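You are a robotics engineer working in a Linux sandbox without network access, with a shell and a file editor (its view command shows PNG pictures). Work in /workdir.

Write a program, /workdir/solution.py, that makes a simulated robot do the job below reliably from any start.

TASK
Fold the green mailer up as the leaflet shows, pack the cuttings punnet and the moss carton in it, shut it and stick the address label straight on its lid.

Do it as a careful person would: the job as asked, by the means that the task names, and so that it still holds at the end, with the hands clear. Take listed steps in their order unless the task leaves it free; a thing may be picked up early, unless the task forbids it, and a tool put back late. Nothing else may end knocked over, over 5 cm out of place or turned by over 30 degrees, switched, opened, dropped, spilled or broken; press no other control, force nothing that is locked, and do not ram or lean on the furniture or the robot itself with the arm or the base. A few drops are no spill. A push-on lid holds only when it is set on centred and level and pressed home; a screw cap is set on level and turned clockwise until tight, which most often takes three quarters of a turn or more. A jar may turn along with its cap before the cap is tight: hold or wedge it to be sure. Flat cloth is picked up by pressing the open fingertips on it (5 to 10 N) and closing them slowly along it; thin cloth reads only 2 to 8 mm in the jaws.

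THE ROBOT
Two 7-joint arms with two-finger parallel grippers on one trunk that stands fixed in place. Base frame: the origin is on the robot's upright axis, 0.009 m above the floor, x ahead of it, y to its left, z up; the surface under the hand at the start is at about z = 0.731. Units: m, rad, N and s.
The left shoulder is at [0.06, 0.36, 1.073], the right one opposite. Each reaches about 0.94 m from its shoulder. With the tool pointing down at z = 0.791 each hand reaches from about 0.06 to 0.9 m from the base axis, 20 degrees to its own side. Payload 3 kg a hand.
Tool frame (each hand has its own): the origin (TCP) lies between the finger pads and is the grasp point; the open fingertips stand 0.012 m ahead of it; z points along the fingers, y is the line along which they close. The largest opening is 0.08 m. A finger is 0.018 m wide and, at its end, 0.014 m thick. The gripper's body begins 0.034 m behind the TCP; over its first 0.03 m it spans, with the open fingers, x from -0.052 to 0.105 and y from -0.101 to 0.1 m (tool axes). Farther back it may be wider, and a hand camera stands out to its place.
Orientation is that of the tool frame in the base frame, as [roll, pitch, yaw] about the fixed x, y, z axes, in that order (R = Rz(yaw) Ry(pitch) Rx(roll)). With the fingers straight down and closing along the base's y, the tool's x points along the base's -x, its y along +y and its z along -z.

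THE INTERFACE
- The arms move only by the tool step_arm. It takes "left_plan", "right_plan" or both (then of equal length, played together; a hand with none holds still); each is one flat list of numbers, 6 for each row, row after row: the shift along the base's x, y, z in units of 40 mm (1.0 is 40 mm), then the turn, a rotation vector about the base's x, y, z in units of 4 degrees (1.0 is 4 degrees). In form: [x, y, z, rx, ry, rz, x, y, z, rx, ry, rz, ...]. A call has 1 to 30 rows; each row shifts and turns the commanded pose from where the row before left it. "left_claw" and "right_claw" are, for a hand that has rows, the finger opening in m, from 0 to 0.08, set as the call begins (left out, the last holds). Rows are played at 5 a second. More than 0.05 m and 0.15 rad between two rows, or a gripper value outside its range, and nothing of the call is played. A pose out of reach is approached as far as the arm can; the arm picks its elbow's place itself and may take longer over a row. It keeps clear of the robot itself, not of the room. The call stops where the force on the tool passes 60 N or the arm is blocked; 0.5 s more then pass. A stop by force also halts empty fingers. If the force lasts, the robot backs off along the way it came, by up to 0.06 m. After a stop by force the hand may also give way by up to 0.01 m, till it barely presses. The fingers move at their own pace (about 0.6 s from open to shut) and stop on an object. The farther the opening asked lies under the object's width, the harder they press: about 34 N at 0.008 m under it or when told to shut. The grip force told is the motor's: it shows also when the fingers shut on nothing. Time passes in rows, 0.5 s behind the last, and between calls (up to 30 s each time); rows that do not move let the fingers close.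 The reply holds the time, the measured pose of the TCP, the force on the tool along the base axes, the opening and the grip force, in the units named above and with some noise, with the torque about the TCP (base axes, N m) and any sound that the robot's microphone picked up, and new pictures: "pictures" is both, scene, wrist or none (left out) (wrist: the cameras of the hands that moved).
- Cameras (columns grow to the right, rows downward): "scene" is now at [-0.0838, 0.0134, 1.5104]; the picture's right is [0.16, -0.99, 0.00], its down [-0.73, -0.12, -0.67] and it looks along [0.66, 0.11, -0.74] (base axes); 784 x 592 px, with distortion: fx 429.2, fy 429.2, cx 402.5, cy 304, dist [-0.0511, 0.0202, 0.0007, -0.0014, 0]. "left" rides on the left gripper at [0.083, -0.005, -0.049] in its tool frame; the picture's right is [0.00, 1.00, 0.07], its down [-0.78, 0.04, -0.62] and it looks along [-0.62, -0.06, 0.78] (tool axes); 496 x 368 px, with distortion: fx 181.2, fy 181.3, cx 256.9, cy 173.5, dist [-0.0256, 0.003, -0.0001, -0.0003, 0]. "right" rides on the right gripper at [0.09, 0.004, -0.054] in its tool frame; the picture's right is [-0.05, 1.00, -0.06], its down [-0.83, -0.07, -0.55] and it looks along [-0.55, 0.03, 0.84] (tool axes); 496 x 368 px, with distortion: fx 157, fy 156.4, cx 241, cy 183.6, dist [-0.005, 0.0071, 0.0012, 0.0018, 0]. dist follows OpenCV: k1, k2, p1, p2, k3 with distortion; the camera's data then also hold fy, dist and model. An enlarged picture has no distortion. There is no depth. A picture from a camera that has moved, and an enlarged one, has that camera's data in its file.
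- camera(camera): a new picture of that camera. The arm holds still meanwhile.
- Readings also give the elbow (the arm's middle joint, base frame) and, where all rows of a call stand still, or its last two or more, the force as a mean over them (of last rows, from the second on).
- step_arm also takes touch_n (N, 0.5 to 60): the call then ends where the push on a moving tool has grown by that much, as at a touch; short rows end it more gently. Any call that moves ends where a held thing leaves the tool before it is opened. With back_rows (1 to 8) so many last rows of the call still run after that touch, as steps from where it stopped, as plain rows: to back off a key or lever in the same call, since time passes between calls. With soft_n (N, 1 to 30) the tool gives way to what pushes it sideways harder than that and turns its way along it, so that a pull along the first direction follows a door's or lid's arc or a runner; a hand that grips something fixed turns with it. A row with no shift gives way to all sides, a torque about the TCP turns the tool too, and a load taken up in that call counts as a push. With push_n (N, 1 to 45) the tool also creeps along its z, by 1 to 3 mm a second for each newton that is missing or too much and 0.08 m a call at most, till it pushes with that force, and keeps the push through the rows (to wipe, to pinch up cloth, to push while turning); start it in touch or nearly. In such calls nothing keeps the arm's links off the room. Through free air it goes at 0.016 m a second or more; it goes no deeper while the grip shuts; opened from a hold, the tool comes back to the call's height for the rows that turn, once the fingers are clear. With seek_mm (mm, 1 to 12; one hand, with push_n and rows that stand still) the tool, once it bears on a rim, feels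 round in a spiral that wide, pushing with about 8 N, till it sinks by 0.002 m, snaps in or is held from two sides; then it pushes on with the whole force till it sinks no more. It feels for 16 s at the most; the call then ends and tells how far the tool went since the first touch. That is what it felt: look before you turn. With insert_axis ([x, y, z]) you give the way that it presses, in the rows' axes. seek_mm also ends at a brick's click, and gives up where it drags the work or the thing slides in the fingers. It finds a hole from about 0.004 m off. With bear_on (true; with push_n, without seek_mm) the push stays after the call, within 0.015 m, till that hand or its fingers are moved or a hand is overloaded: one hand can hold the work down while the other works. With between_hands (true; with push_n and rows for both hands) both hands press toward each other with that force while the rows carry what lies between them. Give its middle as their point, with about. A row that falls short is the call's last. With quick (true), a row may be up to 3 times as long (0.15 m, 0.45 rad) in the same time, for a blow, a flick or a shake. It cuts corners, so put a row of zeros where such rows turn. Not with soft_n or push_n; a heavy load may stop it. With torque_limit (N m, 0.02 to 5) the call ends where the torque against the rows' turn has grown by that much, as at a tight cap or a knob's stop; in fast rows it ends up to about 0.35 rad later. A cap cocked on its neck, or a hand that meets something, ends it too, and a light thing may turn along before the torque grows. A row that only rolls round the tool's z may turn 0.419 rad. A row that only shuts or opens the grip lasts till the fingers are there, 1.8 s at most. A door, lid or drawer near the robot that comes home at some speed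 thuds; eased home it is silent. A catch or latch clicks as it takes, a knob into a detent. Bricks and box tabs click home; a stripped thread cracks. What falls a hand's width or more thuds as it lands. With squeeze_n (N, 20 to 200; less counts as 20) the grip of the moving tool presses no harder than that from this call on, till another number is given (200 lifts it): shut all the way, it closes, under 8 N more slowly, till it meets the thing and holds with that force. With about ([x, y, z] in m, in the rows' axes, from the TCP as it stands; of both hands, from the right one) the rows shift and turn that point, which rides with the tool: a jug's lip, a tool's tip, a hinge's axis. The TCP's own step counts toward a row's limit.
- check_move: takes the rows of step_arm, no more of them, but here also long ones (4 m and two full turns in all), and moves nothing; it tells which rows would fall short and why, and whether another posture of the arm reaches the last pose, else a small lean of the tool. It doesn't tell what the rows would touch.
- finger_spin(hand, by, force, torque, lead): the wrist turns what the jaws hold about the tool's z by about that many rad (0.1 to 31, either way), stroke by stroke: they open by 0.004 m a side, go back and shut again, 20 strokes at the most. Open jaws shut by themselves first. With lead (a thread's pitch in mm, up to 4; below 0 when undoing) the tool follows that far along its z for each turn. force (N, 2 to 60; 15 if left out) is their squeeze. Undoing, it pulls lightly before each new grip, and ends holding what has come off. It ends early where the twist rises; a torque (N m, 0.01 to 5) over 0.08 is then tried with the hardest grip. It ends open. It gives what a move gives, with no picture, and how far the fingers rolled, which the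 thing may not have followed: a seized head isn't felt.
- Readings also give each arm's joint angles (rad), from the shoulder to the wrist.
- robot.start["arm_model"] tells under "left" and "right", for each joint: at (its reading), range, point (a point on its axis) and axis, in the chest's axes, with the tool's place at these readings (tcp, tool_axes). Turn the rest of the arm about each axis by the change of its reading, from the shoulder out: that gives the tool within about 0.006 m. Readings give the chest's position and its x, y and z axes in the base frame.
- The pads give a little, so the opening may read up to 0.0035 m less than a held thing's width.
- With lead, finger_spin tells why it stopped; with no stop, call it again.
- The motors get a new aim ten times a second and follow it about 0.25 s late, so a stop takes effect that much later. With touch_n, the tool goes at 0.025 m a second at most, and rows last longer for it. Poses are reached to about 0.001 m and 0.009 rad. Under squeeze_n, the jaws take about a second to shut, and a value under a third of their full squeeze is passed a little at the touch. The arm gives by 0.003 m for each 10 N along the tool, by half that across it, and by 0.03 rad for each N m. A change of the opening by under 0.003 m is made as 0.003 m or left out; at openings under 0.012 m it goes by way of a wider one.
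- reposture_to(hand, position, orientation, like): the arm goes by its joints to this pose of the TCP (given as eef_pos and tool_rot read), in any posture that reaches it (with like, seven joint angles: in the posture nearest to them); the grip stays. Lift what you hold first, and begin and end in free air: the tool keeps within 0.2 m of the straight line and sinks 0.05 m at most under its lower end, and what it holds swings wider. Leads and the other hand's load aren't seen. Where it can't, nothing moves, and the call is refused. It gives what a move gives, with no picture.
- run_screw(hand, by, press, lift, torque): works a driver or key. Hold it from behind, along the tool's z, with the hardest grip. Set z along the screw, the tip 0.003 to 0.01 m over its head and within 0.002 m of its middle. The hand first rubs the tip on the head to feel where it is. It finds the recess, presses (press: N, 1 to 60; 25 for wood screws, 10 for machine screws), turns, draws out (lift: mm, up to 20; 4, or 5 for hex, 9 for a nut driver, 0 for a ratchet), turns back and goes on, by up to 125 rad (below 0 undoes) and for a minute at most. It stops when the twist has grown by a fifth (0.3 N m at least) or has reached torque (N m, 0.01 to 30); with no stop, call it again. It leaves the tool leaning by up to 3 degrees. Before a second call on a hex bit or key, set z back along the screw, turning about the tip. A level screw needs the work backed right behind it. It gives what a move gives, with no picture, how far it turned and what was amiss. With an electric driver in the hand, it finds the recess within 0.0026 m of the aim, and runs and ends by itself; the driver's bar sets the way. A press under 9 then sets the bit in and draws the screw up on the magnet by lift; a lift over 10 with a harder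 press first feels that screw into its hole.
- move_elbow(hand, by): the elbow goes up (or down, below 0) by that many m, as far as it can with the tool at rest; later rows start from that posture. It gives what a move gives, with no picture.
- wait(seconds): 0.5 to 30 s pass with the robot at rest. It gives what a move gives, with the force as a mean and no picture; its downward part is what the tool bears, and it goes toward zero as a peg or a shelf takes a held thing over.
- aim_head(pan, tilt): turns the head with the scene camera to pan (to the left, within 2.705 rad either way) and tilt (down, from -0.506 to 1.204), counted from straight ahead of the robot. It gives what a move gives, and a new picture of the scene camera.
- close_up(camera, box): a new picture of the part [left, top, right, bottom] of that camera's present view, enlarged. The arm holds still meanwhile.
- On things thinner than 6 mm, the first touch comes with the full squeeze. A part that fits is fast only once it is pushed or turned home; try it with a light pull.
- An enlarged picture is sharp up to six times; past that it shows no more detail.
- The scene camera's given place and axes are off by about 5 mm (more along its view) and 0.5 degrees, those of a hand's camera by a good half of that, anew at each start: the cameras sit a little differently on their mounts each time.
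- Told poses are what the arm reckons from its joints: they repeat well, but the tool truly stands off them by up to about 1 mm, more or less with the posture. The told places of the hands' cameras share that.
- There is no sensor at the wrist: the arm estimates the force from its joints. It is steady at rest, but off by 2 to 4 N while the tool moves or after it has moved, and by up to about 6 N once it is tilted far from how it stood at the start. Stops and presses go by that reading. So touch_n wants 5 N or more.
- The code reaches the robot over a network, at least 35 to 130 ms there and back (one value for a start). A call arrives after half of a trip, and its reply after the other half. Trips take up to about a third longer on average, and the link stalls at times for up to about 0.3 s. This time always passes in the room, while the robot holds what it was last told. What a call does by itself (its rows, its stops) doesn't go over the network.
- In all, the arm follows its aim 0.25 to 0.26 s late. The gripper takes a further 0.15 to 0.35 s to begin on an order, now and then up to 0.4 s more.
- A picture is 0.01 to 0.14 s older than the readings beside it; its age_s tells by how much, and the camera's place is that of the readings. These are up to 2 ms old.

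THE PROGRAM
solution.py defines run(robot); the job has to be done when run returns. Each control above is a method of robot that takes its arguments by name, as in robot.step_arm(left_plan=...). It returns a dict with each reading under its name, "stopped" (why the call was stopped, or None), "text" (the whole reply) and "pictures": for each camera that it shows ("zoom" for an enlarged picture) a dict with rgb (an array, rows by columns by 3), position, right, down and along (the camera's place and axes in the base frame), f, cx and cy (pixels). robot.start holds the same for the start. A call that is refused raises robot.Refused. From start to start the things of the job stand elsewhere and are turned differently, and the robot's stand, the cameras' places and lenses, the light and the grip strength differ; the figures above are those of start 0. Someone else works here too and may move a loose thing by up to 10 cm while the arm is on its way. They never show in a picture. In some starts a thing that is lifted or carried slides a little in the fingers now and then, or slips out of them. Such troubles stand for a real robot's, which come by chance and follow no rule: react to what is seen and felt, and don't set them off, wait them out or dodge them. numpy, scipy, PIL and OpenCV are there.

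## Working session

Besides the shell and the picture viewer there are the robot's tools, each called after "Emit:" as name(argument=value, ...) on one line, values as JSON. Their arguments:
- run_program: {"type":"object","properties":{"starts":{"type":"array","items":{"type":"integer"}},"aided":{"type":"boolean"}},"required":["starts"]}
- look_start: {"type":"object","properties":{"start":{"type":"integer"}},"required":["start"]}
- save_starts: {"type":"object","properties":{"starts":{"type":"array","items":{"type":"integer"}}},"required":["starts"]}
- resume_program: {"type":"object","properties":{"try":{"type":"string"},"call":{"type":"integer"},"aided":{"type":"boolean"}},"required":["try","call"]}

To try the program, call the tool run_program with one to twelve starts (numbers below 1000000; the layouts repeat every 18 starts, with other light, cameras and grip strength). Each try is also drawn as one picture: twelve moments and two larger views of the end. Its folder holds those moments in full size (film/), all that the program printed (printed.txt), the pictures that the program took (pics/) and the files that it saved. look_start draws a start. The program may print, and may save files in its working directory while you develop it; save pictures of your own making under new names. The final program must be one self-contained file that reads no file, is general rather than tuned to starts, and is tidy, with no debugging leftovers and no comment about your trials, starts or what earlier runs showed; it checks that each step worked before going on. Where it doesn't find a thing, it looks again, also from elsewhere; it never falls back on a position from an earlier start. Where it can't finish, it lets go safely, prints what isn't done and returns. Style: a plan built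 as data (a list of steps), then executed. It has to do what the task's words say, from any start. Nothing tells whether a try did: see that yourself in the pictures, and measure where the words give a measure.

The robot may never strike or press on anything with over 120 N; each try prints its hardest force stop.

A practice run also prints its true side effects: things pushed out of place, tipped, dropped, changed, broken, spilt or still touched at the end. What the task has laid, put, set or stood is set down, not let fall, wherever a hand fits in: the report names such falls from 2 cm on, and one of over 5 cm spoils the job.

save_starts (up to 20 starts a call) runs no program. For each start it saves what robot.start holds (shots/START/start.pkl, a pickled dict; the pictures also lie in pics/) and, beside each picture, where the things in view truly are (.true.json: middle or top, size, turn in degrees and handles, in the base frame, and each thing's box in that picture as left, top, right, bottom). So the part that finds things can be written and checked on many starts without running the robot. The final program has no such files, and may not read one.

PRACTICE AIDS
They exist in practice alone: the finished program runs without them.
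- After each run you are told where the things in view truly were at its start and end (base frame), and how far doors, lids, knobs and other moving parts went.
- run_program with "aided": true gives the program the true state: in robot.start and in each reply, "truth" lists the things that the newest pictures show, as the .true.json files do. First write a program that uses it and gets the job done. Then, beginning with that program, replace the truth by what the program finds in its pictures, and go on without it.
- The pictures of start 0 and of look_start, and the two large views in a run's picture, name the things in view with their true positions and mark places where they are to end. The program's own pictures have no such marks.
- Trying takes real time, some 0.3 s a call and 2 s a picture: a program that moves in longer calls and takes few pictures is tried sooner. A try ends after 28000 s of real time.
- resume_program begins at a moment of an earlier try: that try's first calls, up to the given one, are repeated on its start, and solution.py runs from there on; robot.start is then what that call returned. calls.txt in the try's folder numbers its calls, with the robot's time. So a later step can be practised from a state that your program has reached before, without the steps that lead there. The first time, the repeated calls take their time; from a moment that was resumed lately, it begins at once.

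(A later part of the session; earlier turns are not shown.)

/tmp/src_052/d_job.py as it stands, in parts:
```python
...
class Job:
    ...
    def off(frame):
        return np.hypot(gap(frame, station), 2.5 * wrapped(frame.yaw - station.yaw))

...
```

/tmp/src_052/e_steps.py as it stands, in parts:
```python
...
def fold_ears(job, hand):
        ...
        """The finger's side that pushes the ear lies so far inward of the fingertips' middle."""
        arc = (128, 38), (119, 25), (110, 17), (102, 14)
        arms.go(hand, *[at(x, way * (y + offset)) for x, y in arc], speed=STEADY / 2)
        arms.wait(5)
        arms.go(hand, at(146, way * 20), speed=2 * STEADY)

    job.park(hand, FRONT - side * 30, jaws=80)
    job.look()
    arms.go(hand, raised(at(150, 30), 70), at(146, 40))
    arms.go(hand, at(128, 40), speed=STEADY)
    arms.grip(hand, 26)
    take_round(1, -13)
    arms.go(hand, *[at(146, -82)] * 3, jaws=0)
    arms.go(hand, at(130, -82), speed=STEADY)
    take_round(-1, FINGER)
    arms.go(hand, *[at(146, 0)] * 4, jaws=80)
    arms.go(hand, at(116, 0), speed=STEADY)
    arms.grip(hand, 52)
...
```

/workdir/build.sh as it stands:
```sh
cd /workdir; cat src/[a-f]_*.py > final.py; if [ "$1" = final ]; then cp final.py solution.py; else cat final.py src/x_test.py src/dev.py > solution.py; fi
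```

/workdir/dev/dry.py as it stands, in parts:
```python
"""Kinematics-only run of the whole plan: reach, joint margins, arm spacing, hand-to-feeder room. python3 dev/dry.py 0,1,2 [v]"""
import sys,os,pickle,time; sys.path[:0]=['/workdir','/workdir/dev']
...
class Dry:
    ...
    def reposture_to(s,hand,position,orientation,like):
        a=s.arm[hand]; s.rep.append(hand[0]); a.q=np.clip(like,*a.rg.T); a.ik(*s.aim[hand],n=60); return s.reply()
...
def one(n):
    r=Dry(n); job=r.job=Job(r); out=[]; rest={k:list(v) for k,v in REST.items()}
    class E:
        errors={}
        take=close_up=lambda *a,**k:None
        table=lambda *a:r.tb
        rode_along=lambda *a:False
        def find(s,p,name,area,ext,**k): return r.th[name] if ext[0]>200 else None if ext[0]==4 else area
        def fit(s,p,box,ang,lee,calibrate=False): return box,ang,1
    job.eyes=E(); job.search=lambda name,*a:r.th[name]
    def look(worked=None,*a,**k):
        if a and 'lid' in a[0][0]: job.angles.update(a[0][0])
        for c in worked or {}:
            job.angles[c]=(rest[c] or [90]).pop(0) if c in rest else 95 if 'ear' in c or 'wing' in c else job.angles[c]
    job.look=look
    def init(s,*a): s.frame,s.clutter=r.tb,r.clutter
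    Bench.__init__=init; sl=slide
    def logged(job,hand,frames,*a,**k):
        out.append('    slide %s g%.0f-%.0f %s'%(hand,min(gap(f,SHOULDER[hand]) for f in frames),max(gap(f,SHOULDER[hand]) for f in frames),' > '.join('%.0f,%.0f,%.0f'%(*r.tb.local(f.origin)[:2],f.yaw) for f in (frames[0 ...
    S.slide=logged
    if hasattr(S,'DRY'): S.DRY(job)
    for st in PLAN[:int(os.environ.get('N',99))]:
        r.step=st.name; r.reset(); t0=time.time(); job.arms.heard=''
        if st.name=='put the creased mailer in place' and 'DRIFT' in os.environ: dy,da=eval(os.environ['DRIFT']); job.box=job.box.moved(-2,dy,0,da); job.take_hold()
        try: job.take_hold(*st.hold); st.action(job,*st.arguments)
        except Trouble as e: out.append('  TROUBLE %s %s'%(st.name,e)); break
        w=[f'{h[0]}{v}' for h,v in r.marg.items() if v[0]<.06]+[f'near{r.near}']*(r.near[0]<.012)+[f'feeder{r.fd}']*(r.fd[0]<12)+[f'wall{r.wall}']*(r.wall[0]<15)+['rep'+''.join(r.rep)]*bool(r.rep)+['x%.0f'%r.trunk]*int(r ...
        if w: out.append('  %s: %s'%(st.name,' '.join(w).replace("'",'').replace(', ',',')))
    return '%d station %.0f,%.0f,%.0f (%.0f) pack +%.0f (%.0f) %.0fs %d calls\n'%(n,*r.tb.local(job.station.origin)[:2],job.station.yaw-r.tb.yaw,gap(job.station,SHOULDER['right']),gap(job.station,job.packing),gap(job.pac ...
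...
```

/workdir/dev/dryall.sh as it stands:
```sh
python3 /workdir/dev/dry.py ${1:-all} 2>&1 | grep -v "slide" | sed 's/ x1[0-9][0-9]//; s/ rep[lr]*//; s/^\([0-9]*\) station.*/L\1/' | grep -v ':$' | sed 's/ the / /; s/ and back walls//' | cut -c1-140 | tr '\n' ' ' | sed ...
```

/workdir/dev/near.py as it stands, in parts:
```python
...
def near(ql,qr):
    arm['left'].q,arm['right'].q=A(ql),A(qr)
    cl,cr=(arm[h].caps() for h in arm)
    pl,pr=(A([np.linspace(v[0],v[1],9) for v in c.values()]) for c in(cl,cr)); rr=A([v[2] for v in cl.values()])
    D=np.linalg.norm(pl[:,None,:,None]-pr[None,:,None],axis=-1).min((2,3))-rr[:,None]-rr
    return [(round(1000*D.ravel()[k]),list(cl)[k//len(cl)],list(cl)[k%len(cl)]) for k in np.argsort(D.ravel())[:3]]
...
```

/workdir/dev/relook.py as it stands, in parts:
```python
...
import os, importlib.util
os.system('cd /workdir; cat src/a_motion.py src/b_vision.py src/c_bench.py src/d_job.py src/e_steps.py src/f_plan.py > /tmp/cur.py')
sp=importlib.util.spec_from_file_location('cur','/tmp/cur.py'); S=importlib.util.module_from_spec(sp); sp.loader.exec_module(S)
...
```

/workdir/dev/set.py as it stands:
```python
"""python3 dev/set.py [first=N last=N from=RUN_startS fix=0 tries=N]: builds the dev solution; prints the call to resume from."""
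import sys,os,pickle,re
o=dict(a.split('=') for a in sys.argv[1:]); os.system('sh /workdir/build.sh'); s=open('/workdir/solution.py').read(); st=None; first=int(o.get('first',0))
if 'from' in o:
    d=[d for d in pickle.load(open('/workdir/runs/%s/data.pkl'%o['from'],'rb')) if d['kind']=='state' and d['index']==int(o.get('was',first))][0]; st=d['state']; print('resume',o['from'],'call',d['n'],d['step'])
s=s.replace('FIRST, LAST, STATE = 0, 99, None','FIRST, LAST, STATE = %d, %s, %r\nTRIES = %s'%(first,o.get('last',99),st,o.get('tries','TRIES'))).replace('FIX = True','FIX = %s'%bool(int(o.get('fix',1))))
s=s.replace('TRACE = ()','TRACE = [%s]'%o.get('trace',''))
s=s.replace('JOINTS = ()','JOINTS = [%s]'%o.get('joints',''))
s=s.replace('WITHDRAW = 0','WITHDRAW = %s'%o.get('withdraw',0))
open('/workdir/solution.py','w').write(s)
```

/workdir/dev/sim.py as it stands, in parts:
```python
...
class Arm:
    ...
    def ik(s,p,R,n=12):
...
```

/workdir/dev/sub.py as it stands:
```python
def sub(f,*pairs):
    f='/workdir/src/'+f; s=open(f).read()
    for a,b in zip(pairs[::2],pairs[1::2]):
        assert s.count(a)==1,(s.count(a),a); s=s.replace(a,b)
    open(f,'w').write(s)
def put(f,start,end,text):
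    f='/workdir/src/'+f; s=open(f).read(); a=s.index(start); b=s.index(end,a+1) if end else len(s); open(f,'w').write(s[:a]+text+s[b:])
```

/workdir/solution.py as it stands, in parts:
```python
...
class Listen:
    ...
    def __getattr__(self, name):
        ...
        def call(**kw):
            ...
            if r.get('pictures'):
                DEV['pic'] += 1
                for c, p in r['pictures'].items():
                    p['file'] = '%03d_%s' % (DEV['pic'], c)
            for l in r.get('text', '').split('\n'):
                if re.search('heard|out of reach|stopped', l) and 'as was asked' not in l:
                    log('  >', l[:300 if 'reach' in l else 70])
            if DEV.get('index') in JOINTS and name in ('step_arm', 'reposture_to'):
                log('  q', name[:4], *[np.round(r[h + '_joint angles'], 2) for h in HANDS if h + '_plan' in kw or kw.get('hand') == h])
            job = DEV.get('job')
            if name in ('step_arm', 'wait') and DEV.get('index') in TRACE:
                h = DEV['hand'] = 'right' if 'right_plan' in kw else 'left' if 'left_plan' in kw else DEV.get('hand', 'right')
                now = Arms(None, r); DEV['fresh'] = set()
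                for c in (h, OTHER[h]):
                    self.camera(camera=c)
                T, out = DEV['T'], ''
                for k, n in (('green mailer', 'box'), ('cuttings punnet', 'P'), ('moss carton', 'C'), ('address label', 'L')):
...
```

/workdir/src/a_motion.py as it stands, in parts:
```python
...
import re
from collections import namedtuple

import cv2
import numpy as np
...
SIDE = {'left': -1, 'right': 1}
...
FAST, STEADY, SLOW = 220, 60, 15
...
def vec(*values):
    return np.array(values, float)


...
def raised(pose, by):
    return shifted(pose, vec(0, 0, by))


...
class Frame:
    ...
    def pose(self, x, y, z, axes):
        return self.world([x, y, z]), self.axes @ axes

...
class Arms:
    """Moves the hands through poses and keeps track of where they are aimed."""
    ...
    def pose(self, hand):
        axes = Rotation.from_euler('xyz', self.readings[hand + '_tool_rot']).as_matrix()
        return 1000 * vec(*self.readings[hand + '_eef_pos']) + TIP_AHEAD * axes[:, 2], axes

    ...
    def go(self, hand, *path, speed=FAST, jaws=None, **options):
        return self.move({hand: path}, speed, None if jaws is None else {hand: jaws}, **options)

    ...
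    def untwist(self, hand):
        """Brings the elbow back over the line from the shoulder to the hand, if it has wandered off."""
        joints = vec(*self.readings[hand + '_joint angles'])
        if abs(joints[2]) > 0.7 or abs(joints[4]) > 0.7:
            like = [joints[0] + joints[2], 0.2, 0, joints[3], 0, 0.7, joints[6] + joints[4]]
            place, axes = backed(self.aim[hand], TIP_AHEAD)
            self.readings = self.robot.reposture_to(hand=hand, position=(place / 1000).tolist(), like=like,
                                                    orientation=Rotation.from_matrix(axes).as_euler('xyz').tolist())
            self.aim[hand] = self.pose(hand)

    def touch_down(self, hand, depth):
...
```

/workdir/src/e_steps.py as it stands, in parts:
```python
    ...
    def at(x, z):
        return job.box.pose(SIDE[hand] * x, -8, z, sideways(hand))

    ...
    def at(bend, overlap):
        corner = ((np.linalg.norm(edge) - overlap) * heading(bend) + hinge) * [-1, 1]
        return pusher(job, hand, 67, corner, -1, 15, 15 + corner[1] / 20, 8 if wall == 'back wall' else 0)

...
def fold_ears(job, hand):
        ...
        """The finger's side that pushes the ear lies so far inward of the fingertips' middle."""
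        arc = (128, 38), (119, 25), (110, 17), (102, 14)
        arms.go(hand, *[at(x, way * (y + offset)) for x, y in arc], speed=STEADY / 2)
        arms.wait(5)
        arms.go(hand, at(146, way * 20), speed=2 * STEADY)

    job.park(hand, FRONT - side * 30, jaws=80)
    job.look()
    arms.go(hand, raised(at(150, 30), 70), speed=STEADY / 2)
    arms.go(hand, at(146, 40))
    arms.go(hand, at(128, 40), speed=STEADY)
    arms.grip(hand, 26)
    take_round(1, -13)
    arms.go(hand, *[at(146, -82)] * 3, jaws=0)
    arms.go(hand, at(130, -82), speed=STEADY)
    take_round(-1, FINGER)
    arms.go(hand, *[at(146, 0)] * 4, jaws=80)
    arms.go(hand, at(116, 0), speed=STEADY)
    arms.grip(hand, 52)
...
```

```bash
cd /workdir; head -48 runs/073_start138/log.txt | cut -c1-200
```

```text
1 261s STEP 11 fold the right ears in | before: 0 0
2 262s   q step [ 0.2   0.18  0.64  2.38 -0.18  0.63 -0.47]
3 266s   q step [ 0.44  0.17  0.39  2.37 -0.11  0.62  1.55]
6 266s   look 001 0.76  fw=83? bw=73? l=5? 
7 272s   q step [-0.17  0.97  1.14  2.24  0.85 -0.3   1.26]
8 273s   q step [-0.13  1.18  1.06  2.14  0.73 -0.36  1.21]
9 274s   q step [-0.07  1.2   1.04  2.08  0.74 -0.35  1.22]
10 276s   q step [-0.07  1.2   1.04  2.09  0.74 -0.35  1.22]
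11 279s   q step [-0.1   1.39  1.14  2.12  0.58 -0.5   1.22]
13 286s   q step [-0.14  1.23  1.09  2.18  0.7  -0.43  1.22]
14 287s   > right hand out of reach, approached as far as the arm can: row 3 (row 3: joint 6, 7 at its end (1 is at the shoulder); short by 0.014 m and 0.0 rad)
14 287s   q step [ 0.12  1.01  0.81  2.4   0.07 -0.58  2.07]
14 287s !! Could not fold the right ears in: the right hand falls short, as joint 6, 7 at its end (1 is at the shoulder)
29 339s   q step [-0.39 -0.26  0.06  2.22  0.02  1.17 -0.34]
30 345s   q step [-0.27 -0.14 -0.11  2.58 -0.02  0.7  -1.65]
31 348s   q step [-0.25 -0.04 -0.14  2.64 -0.    0.54 -2.06]
34 348s   look 004 0.85  bw=85? 
35 350s   q step [-0.25 -0.04 -0.14  2.64 -0.    0.54 -2.06]
36 352s   q step [-0.25 -0.04 -0.14  2.64 -0.    0.54 -2.07]
37 354s   q step [-0.22  0.21 -0.07  2.58  0.7   0.65 -2.6 ]
38 356s   q step [-0.25  0.38 -0.02  2.52  0.82  0.55 -2.72]
39 358s   q step [-0.25  0.4  -0.02  2.52  0.82  0.55 -2.73]
40 360s   q step [ 0.29 -0.37 -0.42  2.29 -0.15  1.19 -0.05]
41 366s   q step [ 0.49 -0.1   0.16  2.52  0.02  0.71  1.13]
42 369s   q step [ 0.6   0.16  0.25  2.36 -0.08  0.62  1.54]
45 369s   look 007 0.75  
46 375s   q step [0.16 0.68 0.81 2.04 1.91 0.03 0.48]
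47 377s   q step [0.3  0.81 0.62 1.92 2.03 0.11 0.3 ]
48 378s   q step [0.33 0.86 0.62 1.86 2.02 0.09 0.32]
49 380s   q step [0.34 0.85 0.61 1.86 2.03 0.09 0.32]
50 383s   q step [0.47 0.8  0.5  1.89 2.31 0.25 0.14]
52 390s   q step [0.36 0.77 0.56 1.95 2.17 0.15 0.22]
53 393s   q step [ 0.62  0.64  0.42  2.11  2.6   0.27 -0.  ]
54 394s   q step [ 0.65  0.68  0.41  2.06  2.61  0.25 -0.01]
55 397s   q step [0.5  0.77 0.49 1.94 2.42 0.27 0.06]
57 404s   q step [0.44 0.72 0.52 2.02 2.34 0.19 0.12]
58 406s   q step [0.4  0.75 0.54 1.99 2.26 0.17 0.17]
59 407s   q step [0.45 0.8  0.53 1.89 2.26 0.15 0.18]
60 409s   q step [0.45 0.8  0.53 1.9  2.26 0.15 0.18]
61 412s   q step [0.5  0.86 0.51 1.8  2.32 0.3  0.12]
63 425s   q step [0.44 0.81 0.53 1.89 2.3  0.25 0.13]
64 427s   q step [0.24 0.62 0.74 2.07 2.12 0.06 0.33]
67 427s   look 010 0.46  fw=73? bw=70? l=-1? rfe=98? rbe=101? 
68 433s   q step [-0.18 -0.39 -0.02  2.65  0.    0.88 -1.88]
69 439s   q step [-0.36 -0.35  0.16  2.38  0.06  1.1  -0.63]
70 442s   q step [-0.41 -0.33  0.2   2.3   0.07  1.16 -0.24]
71 447s   q step [ 0.72  0.2   0.24  1.98 -0.07  0.97  1.69]
72 454s   q step [ 0.42 -0.4  -0.2   2.43 -0.09  1.09  0.48]
```

```bash
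cd /workdir/dev && python3 - <<'E'
from sub import *
sub('e_steps.py', """    arms.go(hand, raised(at(150, 30), 70), speed=STEADY / 2)
    arms.go(hand, at(146, 40))
""", """    arms.go(hand, raised(at(150, 30), 70), at(146, 40))
""")
E
cd ..; time DRIFT=14,3 sh dev/dryall.sh all; sed -i 's/if abs(joints\[2\]) > 0.7 or abs(joints\[4\]) > 0.7:/if abs(joints[2]) > 0.25 or abs(joints[4]) > 0.7:/' src/a_motion.py; echo; DRIFT=14,3 sh dev/dryall.sh all
```

```text
L0 L1 L2 stick label on: feeder(8,cam) L3 L4 make room at carton: feeder(4,block) L5 make room at punnet: feeder(7,block) 12s cpu put creased mailer in place: feeder(5,pilot) L6 make room at punnet: feeder(9,block) put creased mailer in place: feeder(7,pilot) fold right ears in: feeder(11,wrist) L7 L8 stick label on: feeder(7,cam) L9 pack punnet: feeder(11,body) L10 L11 L12 bring mailer to the edge: feeder(6,body) put creased mailer in place: feeder(10,pilot) roll left wall in: r(0.048,6) pack punnet: feeder(6,body) L13 L14 make room at carton: feeder(9,block) L15 put creased mailer in place: feeder(1,cam) fold right ears in: feeder(9,wrist) L16 make room at punnet: feeder(8,cam) stick label on: near(0.008,wrist/body) L17 make room at punnet: feeder(5,body) pack punnet: wall(4,body) 

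L0 L1 L2 stick label on: feeder(8,cam) L3 L4 make room at carton: feeder(4,block) L5 make room at punnet: feeder(7,block) 12s cpu put creased mailer in place: feeder(5,pilot) L6 make room at punnet: feeder(9,block) put creased mailer in place: feeder(7,pilot) fold right ears in: feeder(11,wrist) L7 L8 stick label on: feeder(7,cam) L9 pack punnet: feeder(11,body) L10 L11 L12 bring mailer to the edge: feeder(6,body) put creased mailer in place: feeder(10,pilot) roll left wall in: r(0.032,6) pack punnet: feeder(6,body) L13 L14 make room at carton: feeder(9,block) L15 put creased mailer in place: feeder(1,cam) fold right ears in: feeder(9,wrist) L16 make room at punnet: feeder(8,cam) stick label on: near(0.008,wrist/body) L17 make room at punnet: feeder(5,body) pack punnet: wall(4,body) 
real	1m15.026s
user	2m25.786s
sys	0m0.606s
```

```bash
cd /workdir && python3 - <<'E'
s=open('dev/dry.py').read()
s=s.replace("    if hasattr(S,'DRY')","""    if 'JIT' in os.environ:
        un=Arms.untwist; J=float(os.environ['JIT'])
        def jit(s,hand):
            a=r.arm[hand]; sg=SIDE[hand]
            if 'ears' in r.step or 'wing' in r.step or 'roll' in r.step or 'tuck' in r.step or 'near' in r.step or 'shut' in r.step or 'label' in r.step or 'wall' in r.step:
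                for _ in range(30):
                    d=np.clip(sg*J-a.q[2],-.05,.05); a.q=a.q+[-d,0,d,0,0,0,0]; a.ik(*r.aim[hand])
            un(s,hand)
        Arms.untwist=jit
    if hasattr(S,'DRY')""")
open('dev/dry.py','w').write(s)
E
sed -i 's/if abs(joints\[2\]) > 0.25 or/if abs(joints[2]) > 0.7 or/' src/a_motion.py
for j in -0.3 0 0.2 0.4 0.6; do echo "J=$j"; JIT=$j DRIFT=14,3 python3 dev/dry.py all 2>&1 | sed 's/ feeder([^)]*)//; s/ wall([^)]*)//; s/ x1[0-9][0-9]//; s/ rep[lr]*//; s/ [0-9]*s cpu//; s/^\([0-9]*\) station.*/L\1/' | grep -v ':$' | sed 's/ the / /' | tr '\n' ' ' | sed 's/  */ /g'; echo; done
```

```text
J=-0.3
L0 L1 L2 L3 L4 L5 L6 L7 L8 L9 L10 L11 L12 L13 L14 L15 L16 stick label on: near(0.008,wrist/body) L17 
J=0
L0 L1 L2 L3 L4 L5 L6 L7 L8 L9 L10 L11 L12 roll left wall in: r(0.049,6) L13 L14 L15 L16 stick label on: near(0.008,wrist/body) L17 
J=0.2
L0 L1 L2 L3 L4 L5 fold right ears in: r(0.04,6) L6 L7 fold right ears in: r(0.027,6) stick label on: l(-0.071,6) L8 L9 L10 L11 L12 L13 L14 L15 fold right ears in: r(-0.009,6) L16 stick label on: near(0.008,wrist/body) L17 
J=0.4
L0 L1 roll left wall in: r(0.0,6) L2 L3 fold right ears in: r(-0.016,6) L4 L5 L6 L7 stick label on: l(-0.071,6) L8 L9 stick label on: l(-0.053,6) L10 L11 fold right ears in: r(-0.01,6) stick label on: l(-0.128,6) L12 fold right ears in: r(-0.02,6) L13 fold right ears in: r(0.012,6) L14 L15 fold right ears in: r(-0.004,6) L16 stick label on: near(0.008,wrist/body) L17 
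J=0.6
L0 L1 fold right ears in: r(-0.03,6) roll left wall in: r(0.006,6) stick label on: near(0.01,wrist/shoulder) L2 L3 fold right ears in: r(-0.015,6) stick label on: l(-0.132,6) L4 L5 L6 L7 stick label on: l(-0.071,6) L8 L9 roll left wall in: r(0.003,6) stick label on: l(-0.053,6) L10 L11 fold right ears in: r(-0.006,6) fold right wing: r(-0.003,2) draw box near: r(0.045,2) stick label on: l(-0.128,6) L12 fold right ears in: r(-0.02,6) L13 L14 fold right wing: r(0.001,2) L15 fold right ears in: r(0.0,6) fold right wing: r(0.0,2) L16 stick label on: near(0.008,wrist/body) L17 fold right ears in: r(0.048,6) stick label on: l(-0.034,6) 
```

```bash
cd /workdir/dev && python3 - <<'E'
from sub import *
sub('a_motion.py', '''        """Brings the elbow back over the line from the shoulder to the hand, if it has wandered off."""
        joints = vec(*self.readings[hand + '_joint angles'])
        if abs(joints[2]) > 0.7 or abs(joints[4]) > 0.7:
            like = [joints[0] + joints[2], 0.2, 0, joints[3], 0, 0.7, joints[6] + joints[4]]
''', '''        """Brings the elbow back over the line from the shoulder to the hand; from farther out, a leaning wrist flips over."""
        joints, twist = vec(*self.readings[hand + '_joint angles']), -0.1 * SIDE[hand]
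        if not -0.5 < SIDE[hand] * joints[2] < 0.1 or abs(joints[4]) > 0.7:
            like = [joints[0] + joints[2] - twist, 0.2, twist, joints[3], 0, 0.7, joints[6] + joints[4]]
''')
E
cd ..; cat > dev/jit.sh <<'E'
for j in "$@"; do echo "J=$j"; JIT=$j DRIFT=14,3 python3 /workdir/dev/dry.py all 2>&1 | sed 's/ feeder([^)]*)//; s/ wall([^)]*)//; s/ x1[0-9][0-9]//; s/ rep[lr]*//; s/ [0-9]*s cpu//; s/^\([0-9]*\) station.*/L\1/' | grep -v ':$' | sed 's/ the / /' | tr '\n' ' ' | sed 's/  */ /g'; echo; done
E
sh dev/jit.sh -0.49 0.09 0.4; DRIFT=14,3 sh dev/dryall.sh all; python3 dev/set.py first=11 last=12 from=062_start138 joints=11,12;  sed -i "s/log('  q', name\[:4\], /log('  q', name[:4], np.round(r['left_force']), np.round(r['right_force']), /" solution.py
```

```text
J=-0.49
L0 L1 L2 crease front and back walls: near(0.009,shoulder/side+) raise front wall: near(0.003,shoulder/side+) L3 L4 L5 L6 L7 L8 L9 L10 L11 L12 L13 L14 L15 stick label on: l(-0.125,6) L16 stick label on: near(0.008,wrist/body) L17 
J=0.09
L0 L1 L2 L3 roll left wall in: r(0.049,6) L4 L5 L6 L7 L8 L9 L10 L11 L12 roll left wall in: r(0.027,6) L13 L14 fold right ears in: r(0.058,6) L15 L16 stick label on: near(0.008,wrist/body) L17 
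J=0.4
L0 L1 roll left wall in: r(0.0,6) L2 L3 fold right ears in: r(-0.016,6) L4 L5 L6 L7 stick label on: l(-0.071,6) L8 L9 stick label on: l(-0.053,6) L10 L11 fold right ears in: r(-0.01,6) stick label on: l(-0.128,6) L12 fold right ears in: r(-0.02,6) roll left wall in: r(0.027,6) L13 fold right ears in: r(0.012,6) L14 L15 fold right ears in: r(-0.004,6) L16 stick label on: near(0.008,wrist/body) L17 
L0 L1 L2 stick label on: feeder(8,cam) L3 L4 make room at carton: feeder(4,block) L5 make room at punnet: feeder(7,block) 12s cpu put creased mailer in place: feeder(5,pilot) L6 make room at punnet: feeder(9,block) put creased mailer in place: feeder(7,pilot) fold right ears in: feeder(11,wrist) L7 L8 stick label on: feeder(7,cam) L9 pack punnet: feeder(11,body) L10 L11 L12 bring mailer to the edge: feeder(6,body) put creased mailer in place: feeder(10,pilot) roll left wall in: r(0.03,6) pack punnet: feeder(6,body) L13 L14 make room at carton: feeder(9,block) L15 put creased mailer in place: feeder(1,cam) fold right ears in: feeder(9,wrist) L16 make room at punnet: feeder(8,cam) stick label on: near(0.008,wrist/body) L17 make room at punnet: feeder(5,body) pack punnet: wall(4,body) 
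resume 062_start138 call 153 fold the right ears in
```

Emit:
resume_program(try="062_start138", call=153)

```text
start 138: the program ran to its end; ended at 405 s after 66 calls; force stops 0; side effects: none; picture: runs/074_start138/film.png
truly, at the start (base frame, m): green mailer middle [0.545, 0.142, 0.74], turned 19.0 degrees; cuttings punnet middle [0.349, -0.137, 0.75], turned -64.0 degrees; green mailer inside top [0.544, 0.146, 0.742], turned 19.0 degrees; moss carton middle [0.497, -0.303, 0.747], turned 22.0 degrees; address label middle [0.483, -0.06, 0.814], turned -102.0 degrees; mailer leaflet middle [0.684, -0.268, 0.88], turned -97.0 degrees; green mailer back wall middle [0.517, 0.22, 0.74], turned to -0.0 degrees (shut 90.0, open 0.0); green mailer left back ear middle [0.417, 0.183, 0.74], turned to 0.0 degrees (shut 90.0, open 0.0); green mailer left outer wall middle [0.432, 0.102, 0.74], turned to -0.0 degrees (shut 90.0, open 0.0); green mailer lid middle [0.491, 0.297, 0.74], turned to -0.0 degrees (shut 90.0, open 0.0); green mailer front wall middle [0.572, 0.064, 0.74], turned to 0.0 degrees (shut 90.0, open 0.0); green mailer left wall top middle [0.399, 0.091, 0.74], turned to -0.0 degrees (shut 90.0, open 0.0); green mailer right back ear middle [0.619, 0.254, 0.74], turned to 0.0 degrees (shut 90.0, open 0.0); green mailer left lid wing middle [0.396, 0.264, 0.74], turned to 0.0 degrees (shut 90.0, open 0.0); green mailer left front ear middle [0.471, 0.029, 0.74], turned to -0.0 degrees (shut 90.0, open 0.0); green mailer right outer wall middle [0.658, 0.182, 0.74], turned to -0.0 degrees (shut 90.0, open 0.0)
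truly, at the end (base frame, m): green mailer middle [0.425, 0.267, 0.74], turned -97.0 degrees; cuttings punnet middle [0.349, -0.137, 0.75], turned -64.0 degrees; green mailer inside top [0.429, 0.267, 0.742], turned -97.0 degrees; moss carton middle [0.497, -0.303, 0.747], turned 22.0 degrees; address label middle [0.483, -0.06, 0.814], turned -102.0 degrees; green mailer tuck flap middle [0.539, 0.254, 0.92], turned to 0.4 degrees (shut 90.0, open 0.0); green mailer left lid wing middle [0.526, 0.356, 0.846], turned to 0.1 degrees (shut 90.0, open 0.0); corner post middle [0.513, -0.529, 0.807], turned -89.0 degrees; green mailer lid middle [0.514, 0.257, 0.846], turned to 0.8 degrees (shut 90.0, open 0.0); corner post middle [0.514, -0.566, 0.807], turned -89.0 degrees; clear pane middle [0.434, -0.522, 0.795], turned -76.0 degrees; clear pane middle [0.398, -0.531, 0.795], turned -76.0 degrees; corner post middle [0.514, -0.603, 0.807], turned -89.0 degrees; green mailer left back ear middle [0.475, 0.347, 0.776], turned to 89.8 degrees (shut 90.0, open 0.0); clear pane middle [0.362, -0.54, 0.795], turned -76.0 degrees; green mailer left front ear middle [0.394, 0.355, 0.776], turned to 92.3 degrees (shut 90.0, open 0.0)
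truly, parts that move: green mailer back wall turns from 90 (shut) to 0 (open) degrees: -0 at the start, -0 to 79.5 on the way, 69.8 at the end; green mailer left back ear turns from 90 (shut) to 0 (open) degrees: 0 at the start, -9.1 to 151.1 on the way, 89.8 at the end; green mailer left outer wall turns from 90 (shut) to 0 (open) degrees: -0 at the start, -2 to 2.4 on the way, 0 at the end; green mailer lid turns from 90 (shut) to 0 (open) degrees: -0 at the start, -0 to 0.8 on the way, 0.8 at the end; green mailer front wall turns from 90 (shut) to 0 (open) degrees: 0 at the start, 0 to 87.1 on the way, 69.8 at the end; green mailer left wall top turns from 90 (shut) to 0 (open) degrees: -0 at the start, -0.2 to -0 on the way, -0 at the end; green mailer right back ear turns from 90 (shut) to 0 (open) degrees: 0 at the start, -9.3 to 152.5 on the way, 90.1 at the end; green mailer left lid wing turns from 90 (shut) to 0 (open) degrees: 0 at the start, 0 to 0.1 on the way, 0.1 at the end
The mailer is folded, packed, shut and labelled.
```

```bash
cd /workdir; cat runs/074_start138/log.txt | cut -c1-120 | sed 's/  */ /g' | grep -n "" | sed -n '1,14p;22,44p'
```

```text
1:1 261s STEP 11 fold the right ears in | before: 0 0
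2:2 262s q step [-2. -4. 31.] [-1. -1. 0.] [ 0.2 0.18 0.64 2.38 -0.18 0.63 -0.47]
3:3 266s q step [-2. -4. 31.] [ 0. 0. -0.] [ 0.44 0.17 0.39 2.37 -0.11 0.62 1.55]
4:4 268s q repo [-2. -4. 31.] [ 0. -0. -1.] [ 0.9 0.15 -0.06 2.37 0.01 0.62 1.46]
5:7 268s look 001 0.75 fw=83? bw=73? l=4? 
6:8 272s q step [-3. -5. 31.] [-0. 2. 2.] [0.58 0.7 0.3 1.99 2.01 0.31 0.48]
7:9 273s q step [-2. -4. 30.] [-0. 1. 2.] [0.6 0.74 0.3 1.93 2. 0.29 0.51]
8:10 275s q step [-2. -4. 30.] [1. 2. 2.] [0.61 0.74 0.3 1.93 2.02 0.29 0.5 ]
9:11 278s q step [-2. -4. 30.] [-0. -1. 1.] [0.66 0.73 0.29 1.94 2.24 0.37 0.33]
10:13 284s q step [-2. -3. 31.] [-0. 2. 2.] [0.61 0.67 0.3 2.02 2.1 0.31 0.43]
11:14 286s q step [-2. -4. 30.] [1. 1. 1.] [0.78 0.59 0.26 2.16 2.5 0.35 0.17]
12:15 287s q step [-2. -4. 31.] [-0. -0. 2.] [0.8 0.63 0.26 2.1 2.51 0.33 0.17]
13:16 290s q step [-2. -4. 30.] [-0. 0. 0.] [0.7 0.7 0.29 1.99 2.34 0.38 0.26]
14:18 297s q step [-2. -3. 29.] [-1. 2. -1.] [0.66 0.64 0.29 2.08 2.26 0.32 0.32]
22:28 318s STEP 12 fold the left ears in | before: 32 3
23:29 322s q step [-0. -2. -1.] [1. 2. 2.] [-0.19 0.26 -0.13 2.55 0.73 0.65 -2.67]
24:30 324s q step [-2. -2. -0.] [ 0. -1. 0.] [ 0.8 0.15 0.04 2.38 -0.01 0.62 1.54]
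25:31 328s q step [-1. -2. -0.] [ 0. -0. 1.] [ 0.59 0.15 0.25 2.38 -0.06 0.62 -0.57]
26:32 329s q repo [-1. -2. -0.] [ 1. -0. 1.] [ 0.88 0.15 -0.04 2.38 0.01 0.62 -0.62]
27:33 331s q step [-1. -1. -1.] [1. 0. 2.] [ 0.54 0.5 0.44 2.3 0.7 0.03 -1.27]
28:34 332s q step [-0. -1. -1.] [-0. 1. 2.] [ 0.48 0.68 0.49 2.24 0.68 -0.09 -1.32]
29:35 334s q step [-0. -1. -1.] [-6. -4. 23.] [ 0.47 0.7 0.5 2.23 0.67 -0.1 -1.33]
30:36 336s q step [-0. -0. 2.] [-5. -4. 22.] [-0.19 -0.06 -0.18 2.66 -0.01 0.55 -2.05]
31:37 340s q step [-2. 0. 0.] [-6. -4. 23.] [-0.28 -0.06 -0.1 2.66 -0.01 0.54 0.04]
32:40 340s look 007 0.78 
33:41 344s q step [-0. -0. -0.] [-6. -3. 22.] [-0.32 0.5 -0.03 2.32 0.89 0.95 0.35]
34:42 345s q step [ 1. 0. -2.] [-5. -3. 22.] [-0.3 0.5 -0. 2.34 0.92 0.92 0.34]
35:43 347s q step [ 2. -1. -0.] [-6. -3. 22.] [-0.3 0.51 -0. 2.34 0.92 0.92 0.34]
36:44 350s q step [ 1. -0. -0.] [-4. -2. 22.] [-0.34 0.47 0.01 2.44 0.98 0.97 0.26]
37:46 356s q step [ 1. -3. 1.] [-3. -2. 22.] [-0.33 0.48 -0.03 2.37 0.89 0.94 0.32]
38:47 358s q step [ 1. 1. -2.] [-3. -1. 22.] [-0.39 0.36 -0.09 2.62 0.89 0.88 0.15]
39:48 359s q step [ 0. -2. 0.] [-3. -1. 22.] [-0.37 0.36 -0.06 2.64 0.94 0.86 0.14]
40:49 362s q step [-1. -2. 0.] [-3. -1. 22.] [-0.35 0.43 0. 2.51 0.98 0.96 0.21]
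41:51 369s q step [ 1. -1. 1.] [-2. -1. 21.] [-0.35 0.43 -0.05 2.47 0.89 0.92 0.25]
42:52 370s q step [ 2. -1. -0.] [-2. -0. 22.] [-0.34 0.45 -0.04 2.42 0.89 0.93 0.29]
43:53 372s q step [ 1. -2. 2.] [-3. -1. 22.] [-0.32 0.45 -0. 2.45 0.96 0.91 0.27]
44:54 373s q step [ 1. -1. 2.] [-2. -0. 22.] [-0.32 0.45 -0. 2.45 0.96 0.91 0.27]
```

```bash
cd /workdir; sed -i 's/^            un(s,hand)$/                return\n            un(s,hand)/' dev/dry.py; sh dev/jit.sh -0.4 -0.33 -0.25 -0.2 -0.15 -0.1
```

```text
J=-0.4
L0 L1 L2 raise front wall: near(0.009,shoulder/side+) L3 L4 L5 L6 L7 L8 L9 L10 L11 L12 L13 L14 L15 L16 stick label on: near(0.008,wrist/body) L17 
J=-0.33
L0 L1 L2 L3 L4 L5 L6 L7 L8 L9 L10 L11 L12 L13 L14 L15 L16 stick label on: near(0.008,wrist/body) L17 
J=-0.25
L0 L1 L2 L3 L4 L5 L6 L7 L8 L9 L10 L11 L12 L13 L14 L15 L16 stick label on: near(0.008,wrist/body) L17 
J=-0.2
L0 L1 L2 L3 L4 L5 L6 L7 L8 L9 L10 L11 L12 L13 L14 L15 L16 stick label on: near(0.008,wrist/body) L17 
J=-0.15
L0 L1 L2 L3 L4 L5 L6 L7 L8 L9 L10 L11 L12 L13 L14 L15 L16 stick label on: near(0.008,wrist/body) L17 
J=-0.1
L0 L1 L2 L3 L4 L5 L6 L7 L8 L9 L10 L11 L12 roll left wall in: r(0.021,6) L13 L14 L15 L16 stick label on: near(0.008,wrist/body) L17 
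```

```bash
cd /workdir; sed -i "s/(r.near\[0\]<.012)/(r.near[0]<float(os.environ.get('NEAR',.012)))/" dev/dry.py
cat > dev/near.sh <<'E'
NEAR=${NEAR:-0.028} DRIFT=14,3 python3 /workdir/dev/dry.py all 2>&1 | sed 's/ feeder([^)]*)//; s/ wall([^)]*)//; s/ x1[0-9][0-9]//; s/ rep[lr]*//; s/ [0-9]*s cpu//; s/^\([0-9]*\) station.*/L\1/' | grep -v ':$' | sed 's/ the / /; s/ front and back walls//; s/ label on//; s/ wall in//; s/near(0.0\([0-9]*\),[^)]*)/.\1/' | tr '\n' ' ' | sed 's/  */ /g'; echo
E
cp src/a_motion.py /tmp/a_new.py
sed -i 's/if not -0.5 < SIDE\[hand\] \* joints\[2\] < 0.1 or/if abs(joints[2]) > 0.7 or/; s/, -0.1 \* SIDE\[hand\]$/, 0/' src/a_motion.py; sh dev/near.sh
cp /tmp/a_new.py src/a_motion.py; sed -i 's/if not -0.5 < SIDE\[hand\] \* joints\[2\] < 0.1 or/if abs(joints[2] - twist) > 0.1 or/; s/, -0.1 \* SIDE\[hand\]$/, -0.2 * SIDE[hand]/' src/a_motion.py; sh dev/near.sh
```

```text
L0 roll right: .23 stick: .26 L1 roll right: .27 stick: .26 L2 roll right: .23 stick: .27 L3 roll right: .24 stick: .26 L4 roll right: .23 stick: .27 L5 roll right: .23 stick: .26 L6 roll right: .23 stick: .26 L7 roll right: .23 stick: .26 L8 roll right: .23 stick: .27 L9 stick: .26 L10 roll right: .24 roll left: .25 stick: .26 L11 roll right: .24 stick: .26 L12 roll right: .24 roll left: r(0.048,6) stick: .26 L13 roll right: .26 stick: .26 L14 roll right: .23 stick: .27 L15 roll right: .23 stick: .27 L16 roll right: .27 stick: .08 L17 roll right: .27 stick: .26 
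L0 roll right: .23 stick: .26 L1 roll right: .27 stick: .26 L2 raise front wall: .22 roll right: .23 stick: .27 L3 roll right: .24 stick: .26 L4 roll right: .23 stick: .27 L5 roll right: .23 stick: .26 L6 roll right: .23 stick: .26 L7 roll right: .23 stick: .26 L8 roll right: .23 stick: .27 L9 stick: .26 L10 roll right: .24 roll left: .26 stick: .26 L11 roll right: .24 stick: .26 L12 roll right: .24 stick: .26 L13 roll right: .26 stick: .26 L14 roll right: .23 stick: .27 L15 roll right: .23 stick: .27 L16 roll right: .27 stick: .08 L17 roll right: .27 stick: .26 
```

```bash
cd /workdir/dev && python3 - <<'E'
from sub import *
sub('a_motion.py', '''            self.readings = self.robot.reposture_to(hand=hand, position=(place / 1000).tolist(), like=like,
                                                    orientation=Rotation.from_matrix(axes).as_euler('xyz').tolist())
            self.aim[hand] = self.pose(hand)
''', '''            with suppress(self.robot.Refused):
                self.readings = self.robot.reposture_to(hand=hand, position=(place / 1000).tolist(), like=like,
                                                        orientation=Rotation.from_matrix(axes).as_euler('xyz').tolist())
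                self.aim[hand] = self.pose(hand)
''', "from collections import namedtuple\n", "from collections import namedtuple\nfrom contextlib import suppress\n")
E
cd ..; grep -n "def untwist" -A13 src/a_motion.py; python3 dev/set.py fix=0
```

```text
197:    def untwist(self, hand):
198-        """Brings the elbow back over the line from the shoulder to the hand; from farther out, a leaning wrist flips over."""
199-        joints, twist = vec(*self.readings[hand + '_joint angles']), -0.2 * SIDE[hand]
200-        if abs(joints[2] - twist) > 0.1 or abs(joints[4]) > 0.7:
201-            like = [joints[0] + joints[2] - twist, 0.2, twist, joints[3], 0, 0.7, joints[6] + joints[4]]
202-            place, axes = backed(self.aim[hand], TIP_AHEAD)
203-            with suppress(self.robot.Refused):
204-                self.readings = self.robot.reposture_to(hand=hand, position=(place / 1000).tolist(), like=like,
205-                                                        orientation=Rotation.from_matrix(axes).as_euler('xyz').tolist())
206-                self.aim[hand] = self.pose(hand)
207-
208-    def touch_down(self, hand, depth):
209-        """Lowers the hand till it touches something, and gives its pose there."""
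210-        if not self.go(hand, raised(self.aim[hand], -depth), speed=10, touch_n=6):
```

Emit:
run_program(starts=[154,156,158,160,144,146,147,149,150,152,148,153])

```text
start 154: the program ran to its end; ended at 980 s after 611 calls; force stops 0; side effects: none; picture: runs/075_start154/film.png
truly, at the start (base frame, m): green mailer middle [0.5, 0.23, 0.735], turned -94.0 degrees; cuttings punnet middle [0.517, -0.144, 0.745], turned -30.0 degrees; green mailer inside top [0.504, 0.23, 0.737], turned -94.0 degrees; moss carton middle [0.69, -0.217, 0.742], turned 16.0 degrees; address label middle [0.58, -0.035, 0.809], turned -79.0 degrees; label feeder middle [0.624, -0.026, 0.771], turned -79.0 degrees; green mailer right inner wall middle [0.487, 0.042, 0.735], turned to -0.0 degrees (shut 90.0, open 0.0); green mailer right wall top middle [0.49, 0.075, 0.735], turned to -0.0 degrees (shut 90.0, open 0.0); green mailer right outer wall middle [0.492, 0.11, 0.735], turned to -0.0 degrees (shut 90.0, open 0.0); green mailer front wall middle [0.417, 0.235, 0.735], turned to 0.0 degrees (shut 90.0, open 0.0); green mailer right back ear middle [0.574, 0.117, 0.735], turned to 0.0 degrees (shut 90.0, open 0.0); green mailer right front ear middle [0.411, 0.128, 0.735], turned to -0.0 degrees (shut 90.0, open 0.0); green mailer back wall middle [0.583, 0.225, 0.735], turned to -0.0 degrees (shut 90.0, open 0.0); mailer leaflet middle [0.828, -0.087, 0.876], turned -79.0 degrees; green mailer left front ear middle [0.425, 0.343, 0.735], turned to -0.0 degrees (shut 90.0, open 0.0); green mailer left outer wall middle [0.508, 0.35, 0.735], turned to -0.0 degrees (shut 90.0, open 0.0)
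truly, at the end (base frame, m): green mailer middle [0.466, 0.197, 0.735], turned -82.0 degrees; address label middle [0.469, 0.179, 0.798], turned -82.0 degrees; light switch rocker middle [0.798, 0.425, 1.187], turned to 7.0 degrees (shut -7.0, open 7.0); clear pane middle [0.539, -0.453, 0.788], turned -62.0 degrees; clear pane middle [0.571, -0.437, 0.788], turned -62.0 degrees; clear pane middle [0.605, -0.418, 0.788], turned -62.0 degrees; clear pane middle [0.633, -0.403, 0.788], turned -62.0 degrees; green mailer left wall top middle [0.454, 0.281, 0.799], turned to 89.2 degrees (shut 90.0, open 0.0); pane holder middle [0.588, -0.427, 0.746], turned -62.0 degrees; green mailer left outer wall middle [0.454, 0.284, 0.767], turned to 89.6 degrees (shut 90.0, open 0.0); green mailer left lid wing middle [0.457, 0.27, 0.773], turned to 98.5 degrees (shut 90.0, open 0.0); green mailer left inner wall middle [0.455, 0.277, 0.768], turned to 90.1 degrees (shut 90.0, open 0.0); green mailer left front ear middle [0.425, 0.277, 0.766], turned to 89.4 degrees (shut 90.0, open 0.0); green mailer lid middle [0.466, 0.197, 0.796], turned to 91.5 degrees (shut 90.0, open 0.0); corner post middle [0.753, -0.364, 0.799], turned -67.0 degrees; corner post middle [0.767, -0.397, 0.799], turned -67.0 degrees
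truly, parts that move: green mailer right inner wall turns from 90 (shut) to 0 (open) degrees: -0 at the start, -0 to 100.9 on the way, 90.8 at the end; green mailer right wall top turns from 90 (shut) to 0 (open) degrees: -0 at the start, -0.3 to 93.2 on the way, 88.5 at the end; green mailer right outer wall turns from 90 (shut) to 0 (open) degrees: -0 at the start, -1.9 to 90.4 on the way, 89.6 at the end; green mailer front wall turns from 90 (shut) to 0 (open) degrees: 0 at the start, 0 to 143.9 on the way, 89.3 at the end; green mailer right back ear turns from 90 (shut) to 0 (open) degrees: 0 at the start, -24 to 153 on the way, 89.4 at the end; green mailer right front ear turns from 90 (shut) to 0 (open) degrees: -0 at the start, -16.4 to 153.1 on the way, 89.4 at the end; green mailer back wall turns from 90 (shut) to 0 (open) degrees: -0 at the start, -0 to 146.4 on the way, 91.1 at the end; green mailer left front ear turns from 90 (shut) to 0 (open) degrees: -0 at the start, -16.4 to 156.7 on the way, 89.4 at the end
The mailer is folded, packed, shut and labelled.

start 156: the program ran to its end; ended at 1001 s after 594 calls; force stops 0; side effects: none; picture: runs/075_start156/film.png
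truly, at the start (base frame, m): green mailer middle [0.545, 0.142, 0.74], turned 19.0 degrees; cuttings punnet middle [0.349, -0.137, 0.75], turned -64.0 degrees; green mailer inside top [0.544, 0.146, 0.742], turned 19.0 degrees; moss carton middle [0.497, -0.303, 0.747], turned 22.0 degrees; address label middle [0.483, -0.06, 0.814], turned -102.0 degrees; green mailer back wall middle [0.517, 0.22, 0.74], turned to -0.0 degrees (shut 90.0, open 0.0); green mailer lid middle [0.491, 0.297, 0.74], turned to -0.0 degrees (shut 90.0, open 0.0); mailer leaflet middle [0.684, -0.268, 0.88], turned -97.0 degrees; green mailer right back ear middle [0.619, 0.254, 0.74], turned to 0.0 degrees (shut 90.0, open 0.0); green mailer right lid wing middle [0.585, 0.33, 0.74], turned to 0.0 degrees (shut 90.0, open 0.0); green mailer left back ear middle [0.417, 0.183, 0.74], turned to 0.0 degrees (shut 90.0, open 0.0); green mailer left lid wing middle [0.396, 0.264, 0.74], turned to 0.0 degrees (shut 90.0, open 0.0); label feeder middle [0.527, -0.069, 0.776], turned -102.0 degrees; green mailer tuck flap middle [0.465, 0.37, 0.74], turned to -0.0 degrees (shut 90.0, open 0.0); light switch rocker middle [0.827, 0.205, 1.191], turned to 7.0 degrees (shut -7.0, open 7.0); green mailer right outer wall middle [0.658, 0.182, 0.74], turned to -0.0 degrees (shut 90.0, open 0.0)
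truly, at the end (base frame, m): green mailer middle [0.467, 0.223, 0.74], turned -95.0 degrees; address label middle [0.465, 0.203, 0.802], turned -96.0 degrees; corner post middle [0.513, -0.529, 0.807], turned -89.0 degrees; corner post middle [0.514, -0.566, 0.807], turned -89.0 degrees; clear pane middle [0.434, -0.522, 0.795], turned -76.0 degrees; green mailer left wall top middle [0.474, 0.307, 0.803], turned to 92.0 degrees (shut 90.0, open 0.0); clear pane middle [0.398, -0.531, 0.795], turned -76.0 degrees; corner post middle [0.514, -0.603, 0.807], turned -89.0 degrees; clear pane middle [0.362, -0.54, 0.795], turned -76.0 degrees; green mailer left lid wing middle [0.475, 0.297, 0.778], turned to 96.3 degrees (shut 90.0, open 0.0); green mailer left outer wall middle [0.475, 0.311, 0.772], turned to 89.6 degrees (shut 90.0, open 0.0); green mailer left inner wall middle [0.474, 0.304, 0.772], turned to 87.3 degrees (shut 90.0, open 0.0); corner post middle [0.515, -0.64, 0.807], turned -89.0 degrees; green mailer left front ear middle [0.445, 0.31, 0.77], turned to 89.5 degrees (shut 90.0, open 0.0); mailer leaflet middle [0.684, -0.268, 0.88], turned -97.0 degrees; clear pane middle [0.322, -0.55, 0.795], turned -76.0 degrees
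truly, parts that move: green mailer back wall turns from 90 (shut) to 0 (open) degrees: -0 at the start, -0 to 146.4 on the way, 91.1 at the end; green mailer lid turns from 90 (shut) to 0 (open) degrees: -0 at the start, -87.9 to 91.5 on the way, 91.5 at the end; green mailer right back ear turns from 90 (shut) to 0 (open) degrees: 0 at the start, -23.5 to 153.1 on the way, 89.4 at the end; green mailer right lid wing turns from 90 (shut) to 0 (open) degrees: 0 at the start, 0 to 164.9 on the way, 96 at the end; green mailer left back ear turns from 90 (shut) to 0 (open) degrees: 0 at the start, -22.8 to 153.2 on the way, 89.5 at the end; green mailer left lid wing turns from 90 (shut) to 0 (open) degrees: 0 at the start, 0 to 170.8 on the way, 96.3 at the end; green mailer tuck flap turns from 90 (shut) to 0 (open) degrees: -0 at the start, -0.6 to 115.2 on the way, 88.1 at the end; light switch rocker turns from -7 (shut) to 7 (open) degrees: 7 at the start, 7 to 7 on the way, 7 at the end
The mailer is folded, packed, shut and labelled.

start 158: the program ran to its end; ended at 1027 s after 611 calls; force stops 0; side effects: none; picture: runs/075_start158/film.png
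truly, at the start (base frame, m): green mailer middle [0.447, 0.318, 0.749], turned -45.0 degrees; cuttings punnet middle [0.58, -0.101, 0.758], turned -164.0 degrees; green mailer inside top [0.45, 0.321, 0.75], turned -45.0 degrees; moss carton middle [0.454, 0.01, 0.756], turned 116.0 degrees; address label middle [0.554, 0.048, 0.823], turned -90.0 degrees; green mailer left back ear middle [0.428, 0.452, 0.749], turned to 0.0 degrees (shut 90.0, open 0.0); green mailer left lid wing middle [0.491, 0.506, 0.749], turned to 0.0 degrees (shut 90.0, open 0.0); green mailer back wall middle [0.505, 0.377, 0.749], turned to -0.0 degrees (shut 90.0, open 0.0); green mailer lid middle [0.562, 0.435, 0.749], turned to -0.0 degrees (shut 90.0, open 0.0); green mailer left outer wall middle [0.361, 0.403, 0.749], turned to -0.0 degrees (shut 90.0, open 0.0); label feeder middle [0.599, 0.048, 0.785], turned -90.0 degrees; green mailer left wall top middle [0.337, 0.427, 0.749], turned to -0.0 degrees (shut 90.0, open 0.0); green mailer left inner wall middle [0.312, 0.451, 0.749], turned to -0.0 degrees (shut 90.0, open 0.0); green mailer tuck flap middle [0.617, 0.491, 0.749], turned to -0.0 degrees (shut 90.0, open 0.0); green mailer left front ear middle [0.313, 0.336, 0.749], turned to -0.0 degrees (shut 90.0, open 0.0); green mailer right back ear middle [0.581, 0.301, 0.749], turned to 0.0 degrees (shut 90.0, open 0.0)
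truly, at the end (base frame, m): green mailer middle [0.483, 0.247, 0.749], turned -90.0 degrees; address label middle [0.487, 0.227, 0.812], turned -89.0 degrees; green mailer left wall top middle [0.483, 0.332, 0.812], turned to 94.7 degrees (shut 90.0, open 0.0); clear pane middle [0.53, -0.331, 0.803], turned -115.0 degrees; clear pane middle [0.562, -0.346, 0.803], turned -115.0 degrees; clear pane middle [0.599, -0.363, 0.803], turned -115.0 degrees; clear pane middle [0.628, -0.376, 0.803], turned -115.0 degrees; green mailer left lid wing middle [0.484, 0.32, 0.787], turned to 97.9 degrees (shut 90.0, open 0.0); green mailer left outer wall middle [0.483, 0.335, 0.781], turned to 89.6 degrees (shut 90.0, open 0.0); green mailer left inner wall middle [0.483, 0.328, 0.781], turned to 84.6 degrees (shut 90.0, open 0.0); green mailer left front ear middle [0.454, 0.332, 0.779], turned to 89.4 degrees (shut 90.0, open 0.0); green mailer lid middle [0.484, 0.247, 0.81], turned to 91.5 degrees (shut 90.0, open 0.0); pane holder middle [0.581, -0.355, 0.76], turned -115.0 degrees; corner post middle [0.728, -0.404, 0.814], turned -94.0 degrees; corner post middle [0.731, -0.368, 0.814], turned -94.0 degrees; green mailer back wall middle [0.534, 0.247, 0.781], turned to 91.1 degrees (shut 90.0, open 0.0)
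truly, parts that move: green mailer left back ear turns from 90 (shut) to 0 (open) degrees: 0 at the start, -22.5 to 148.8 on the way, 89.5 at the end; green mailer left lid wing turns from 90 (shut) to 0 (open) degrees: 0 at the start, 0 to 164.6 on the way, 97.9 at the end; green mailer back wall turns from 90 (shut) to 0 (open) degrees: -0 at the start, -0 to 146.2 on the way, 91.1 at the end; green mailer lid turns from 90 (shut) to 0 (open) degrees: -0 at the start, -88.5 to 91.5 on the way, 91.5 at the end; green mailer left outer wall turns from 90 (shut) to 0 (open) degrees: -0 at the start, -2 to 90.4 on the way, 89.6 at the end; green mailer left wall top turns from 90 (shut) to 0 (open) degrees: -0 at the start, -0.4 to 99.3 on the way, 94.7 at the end; green mailer left inner wall turns from 90 (shut) to 0 (open) degrees: -0 at the start, -0 to 110.2 on the way, 84.6 at the end; green mailer tuck flap turns from 90 (shut) to 0 (open) degrees: -0 at the start, -0 to 114.6 on the way, 88.1 at the end
The mailer is folded, packed, shut and labelled.

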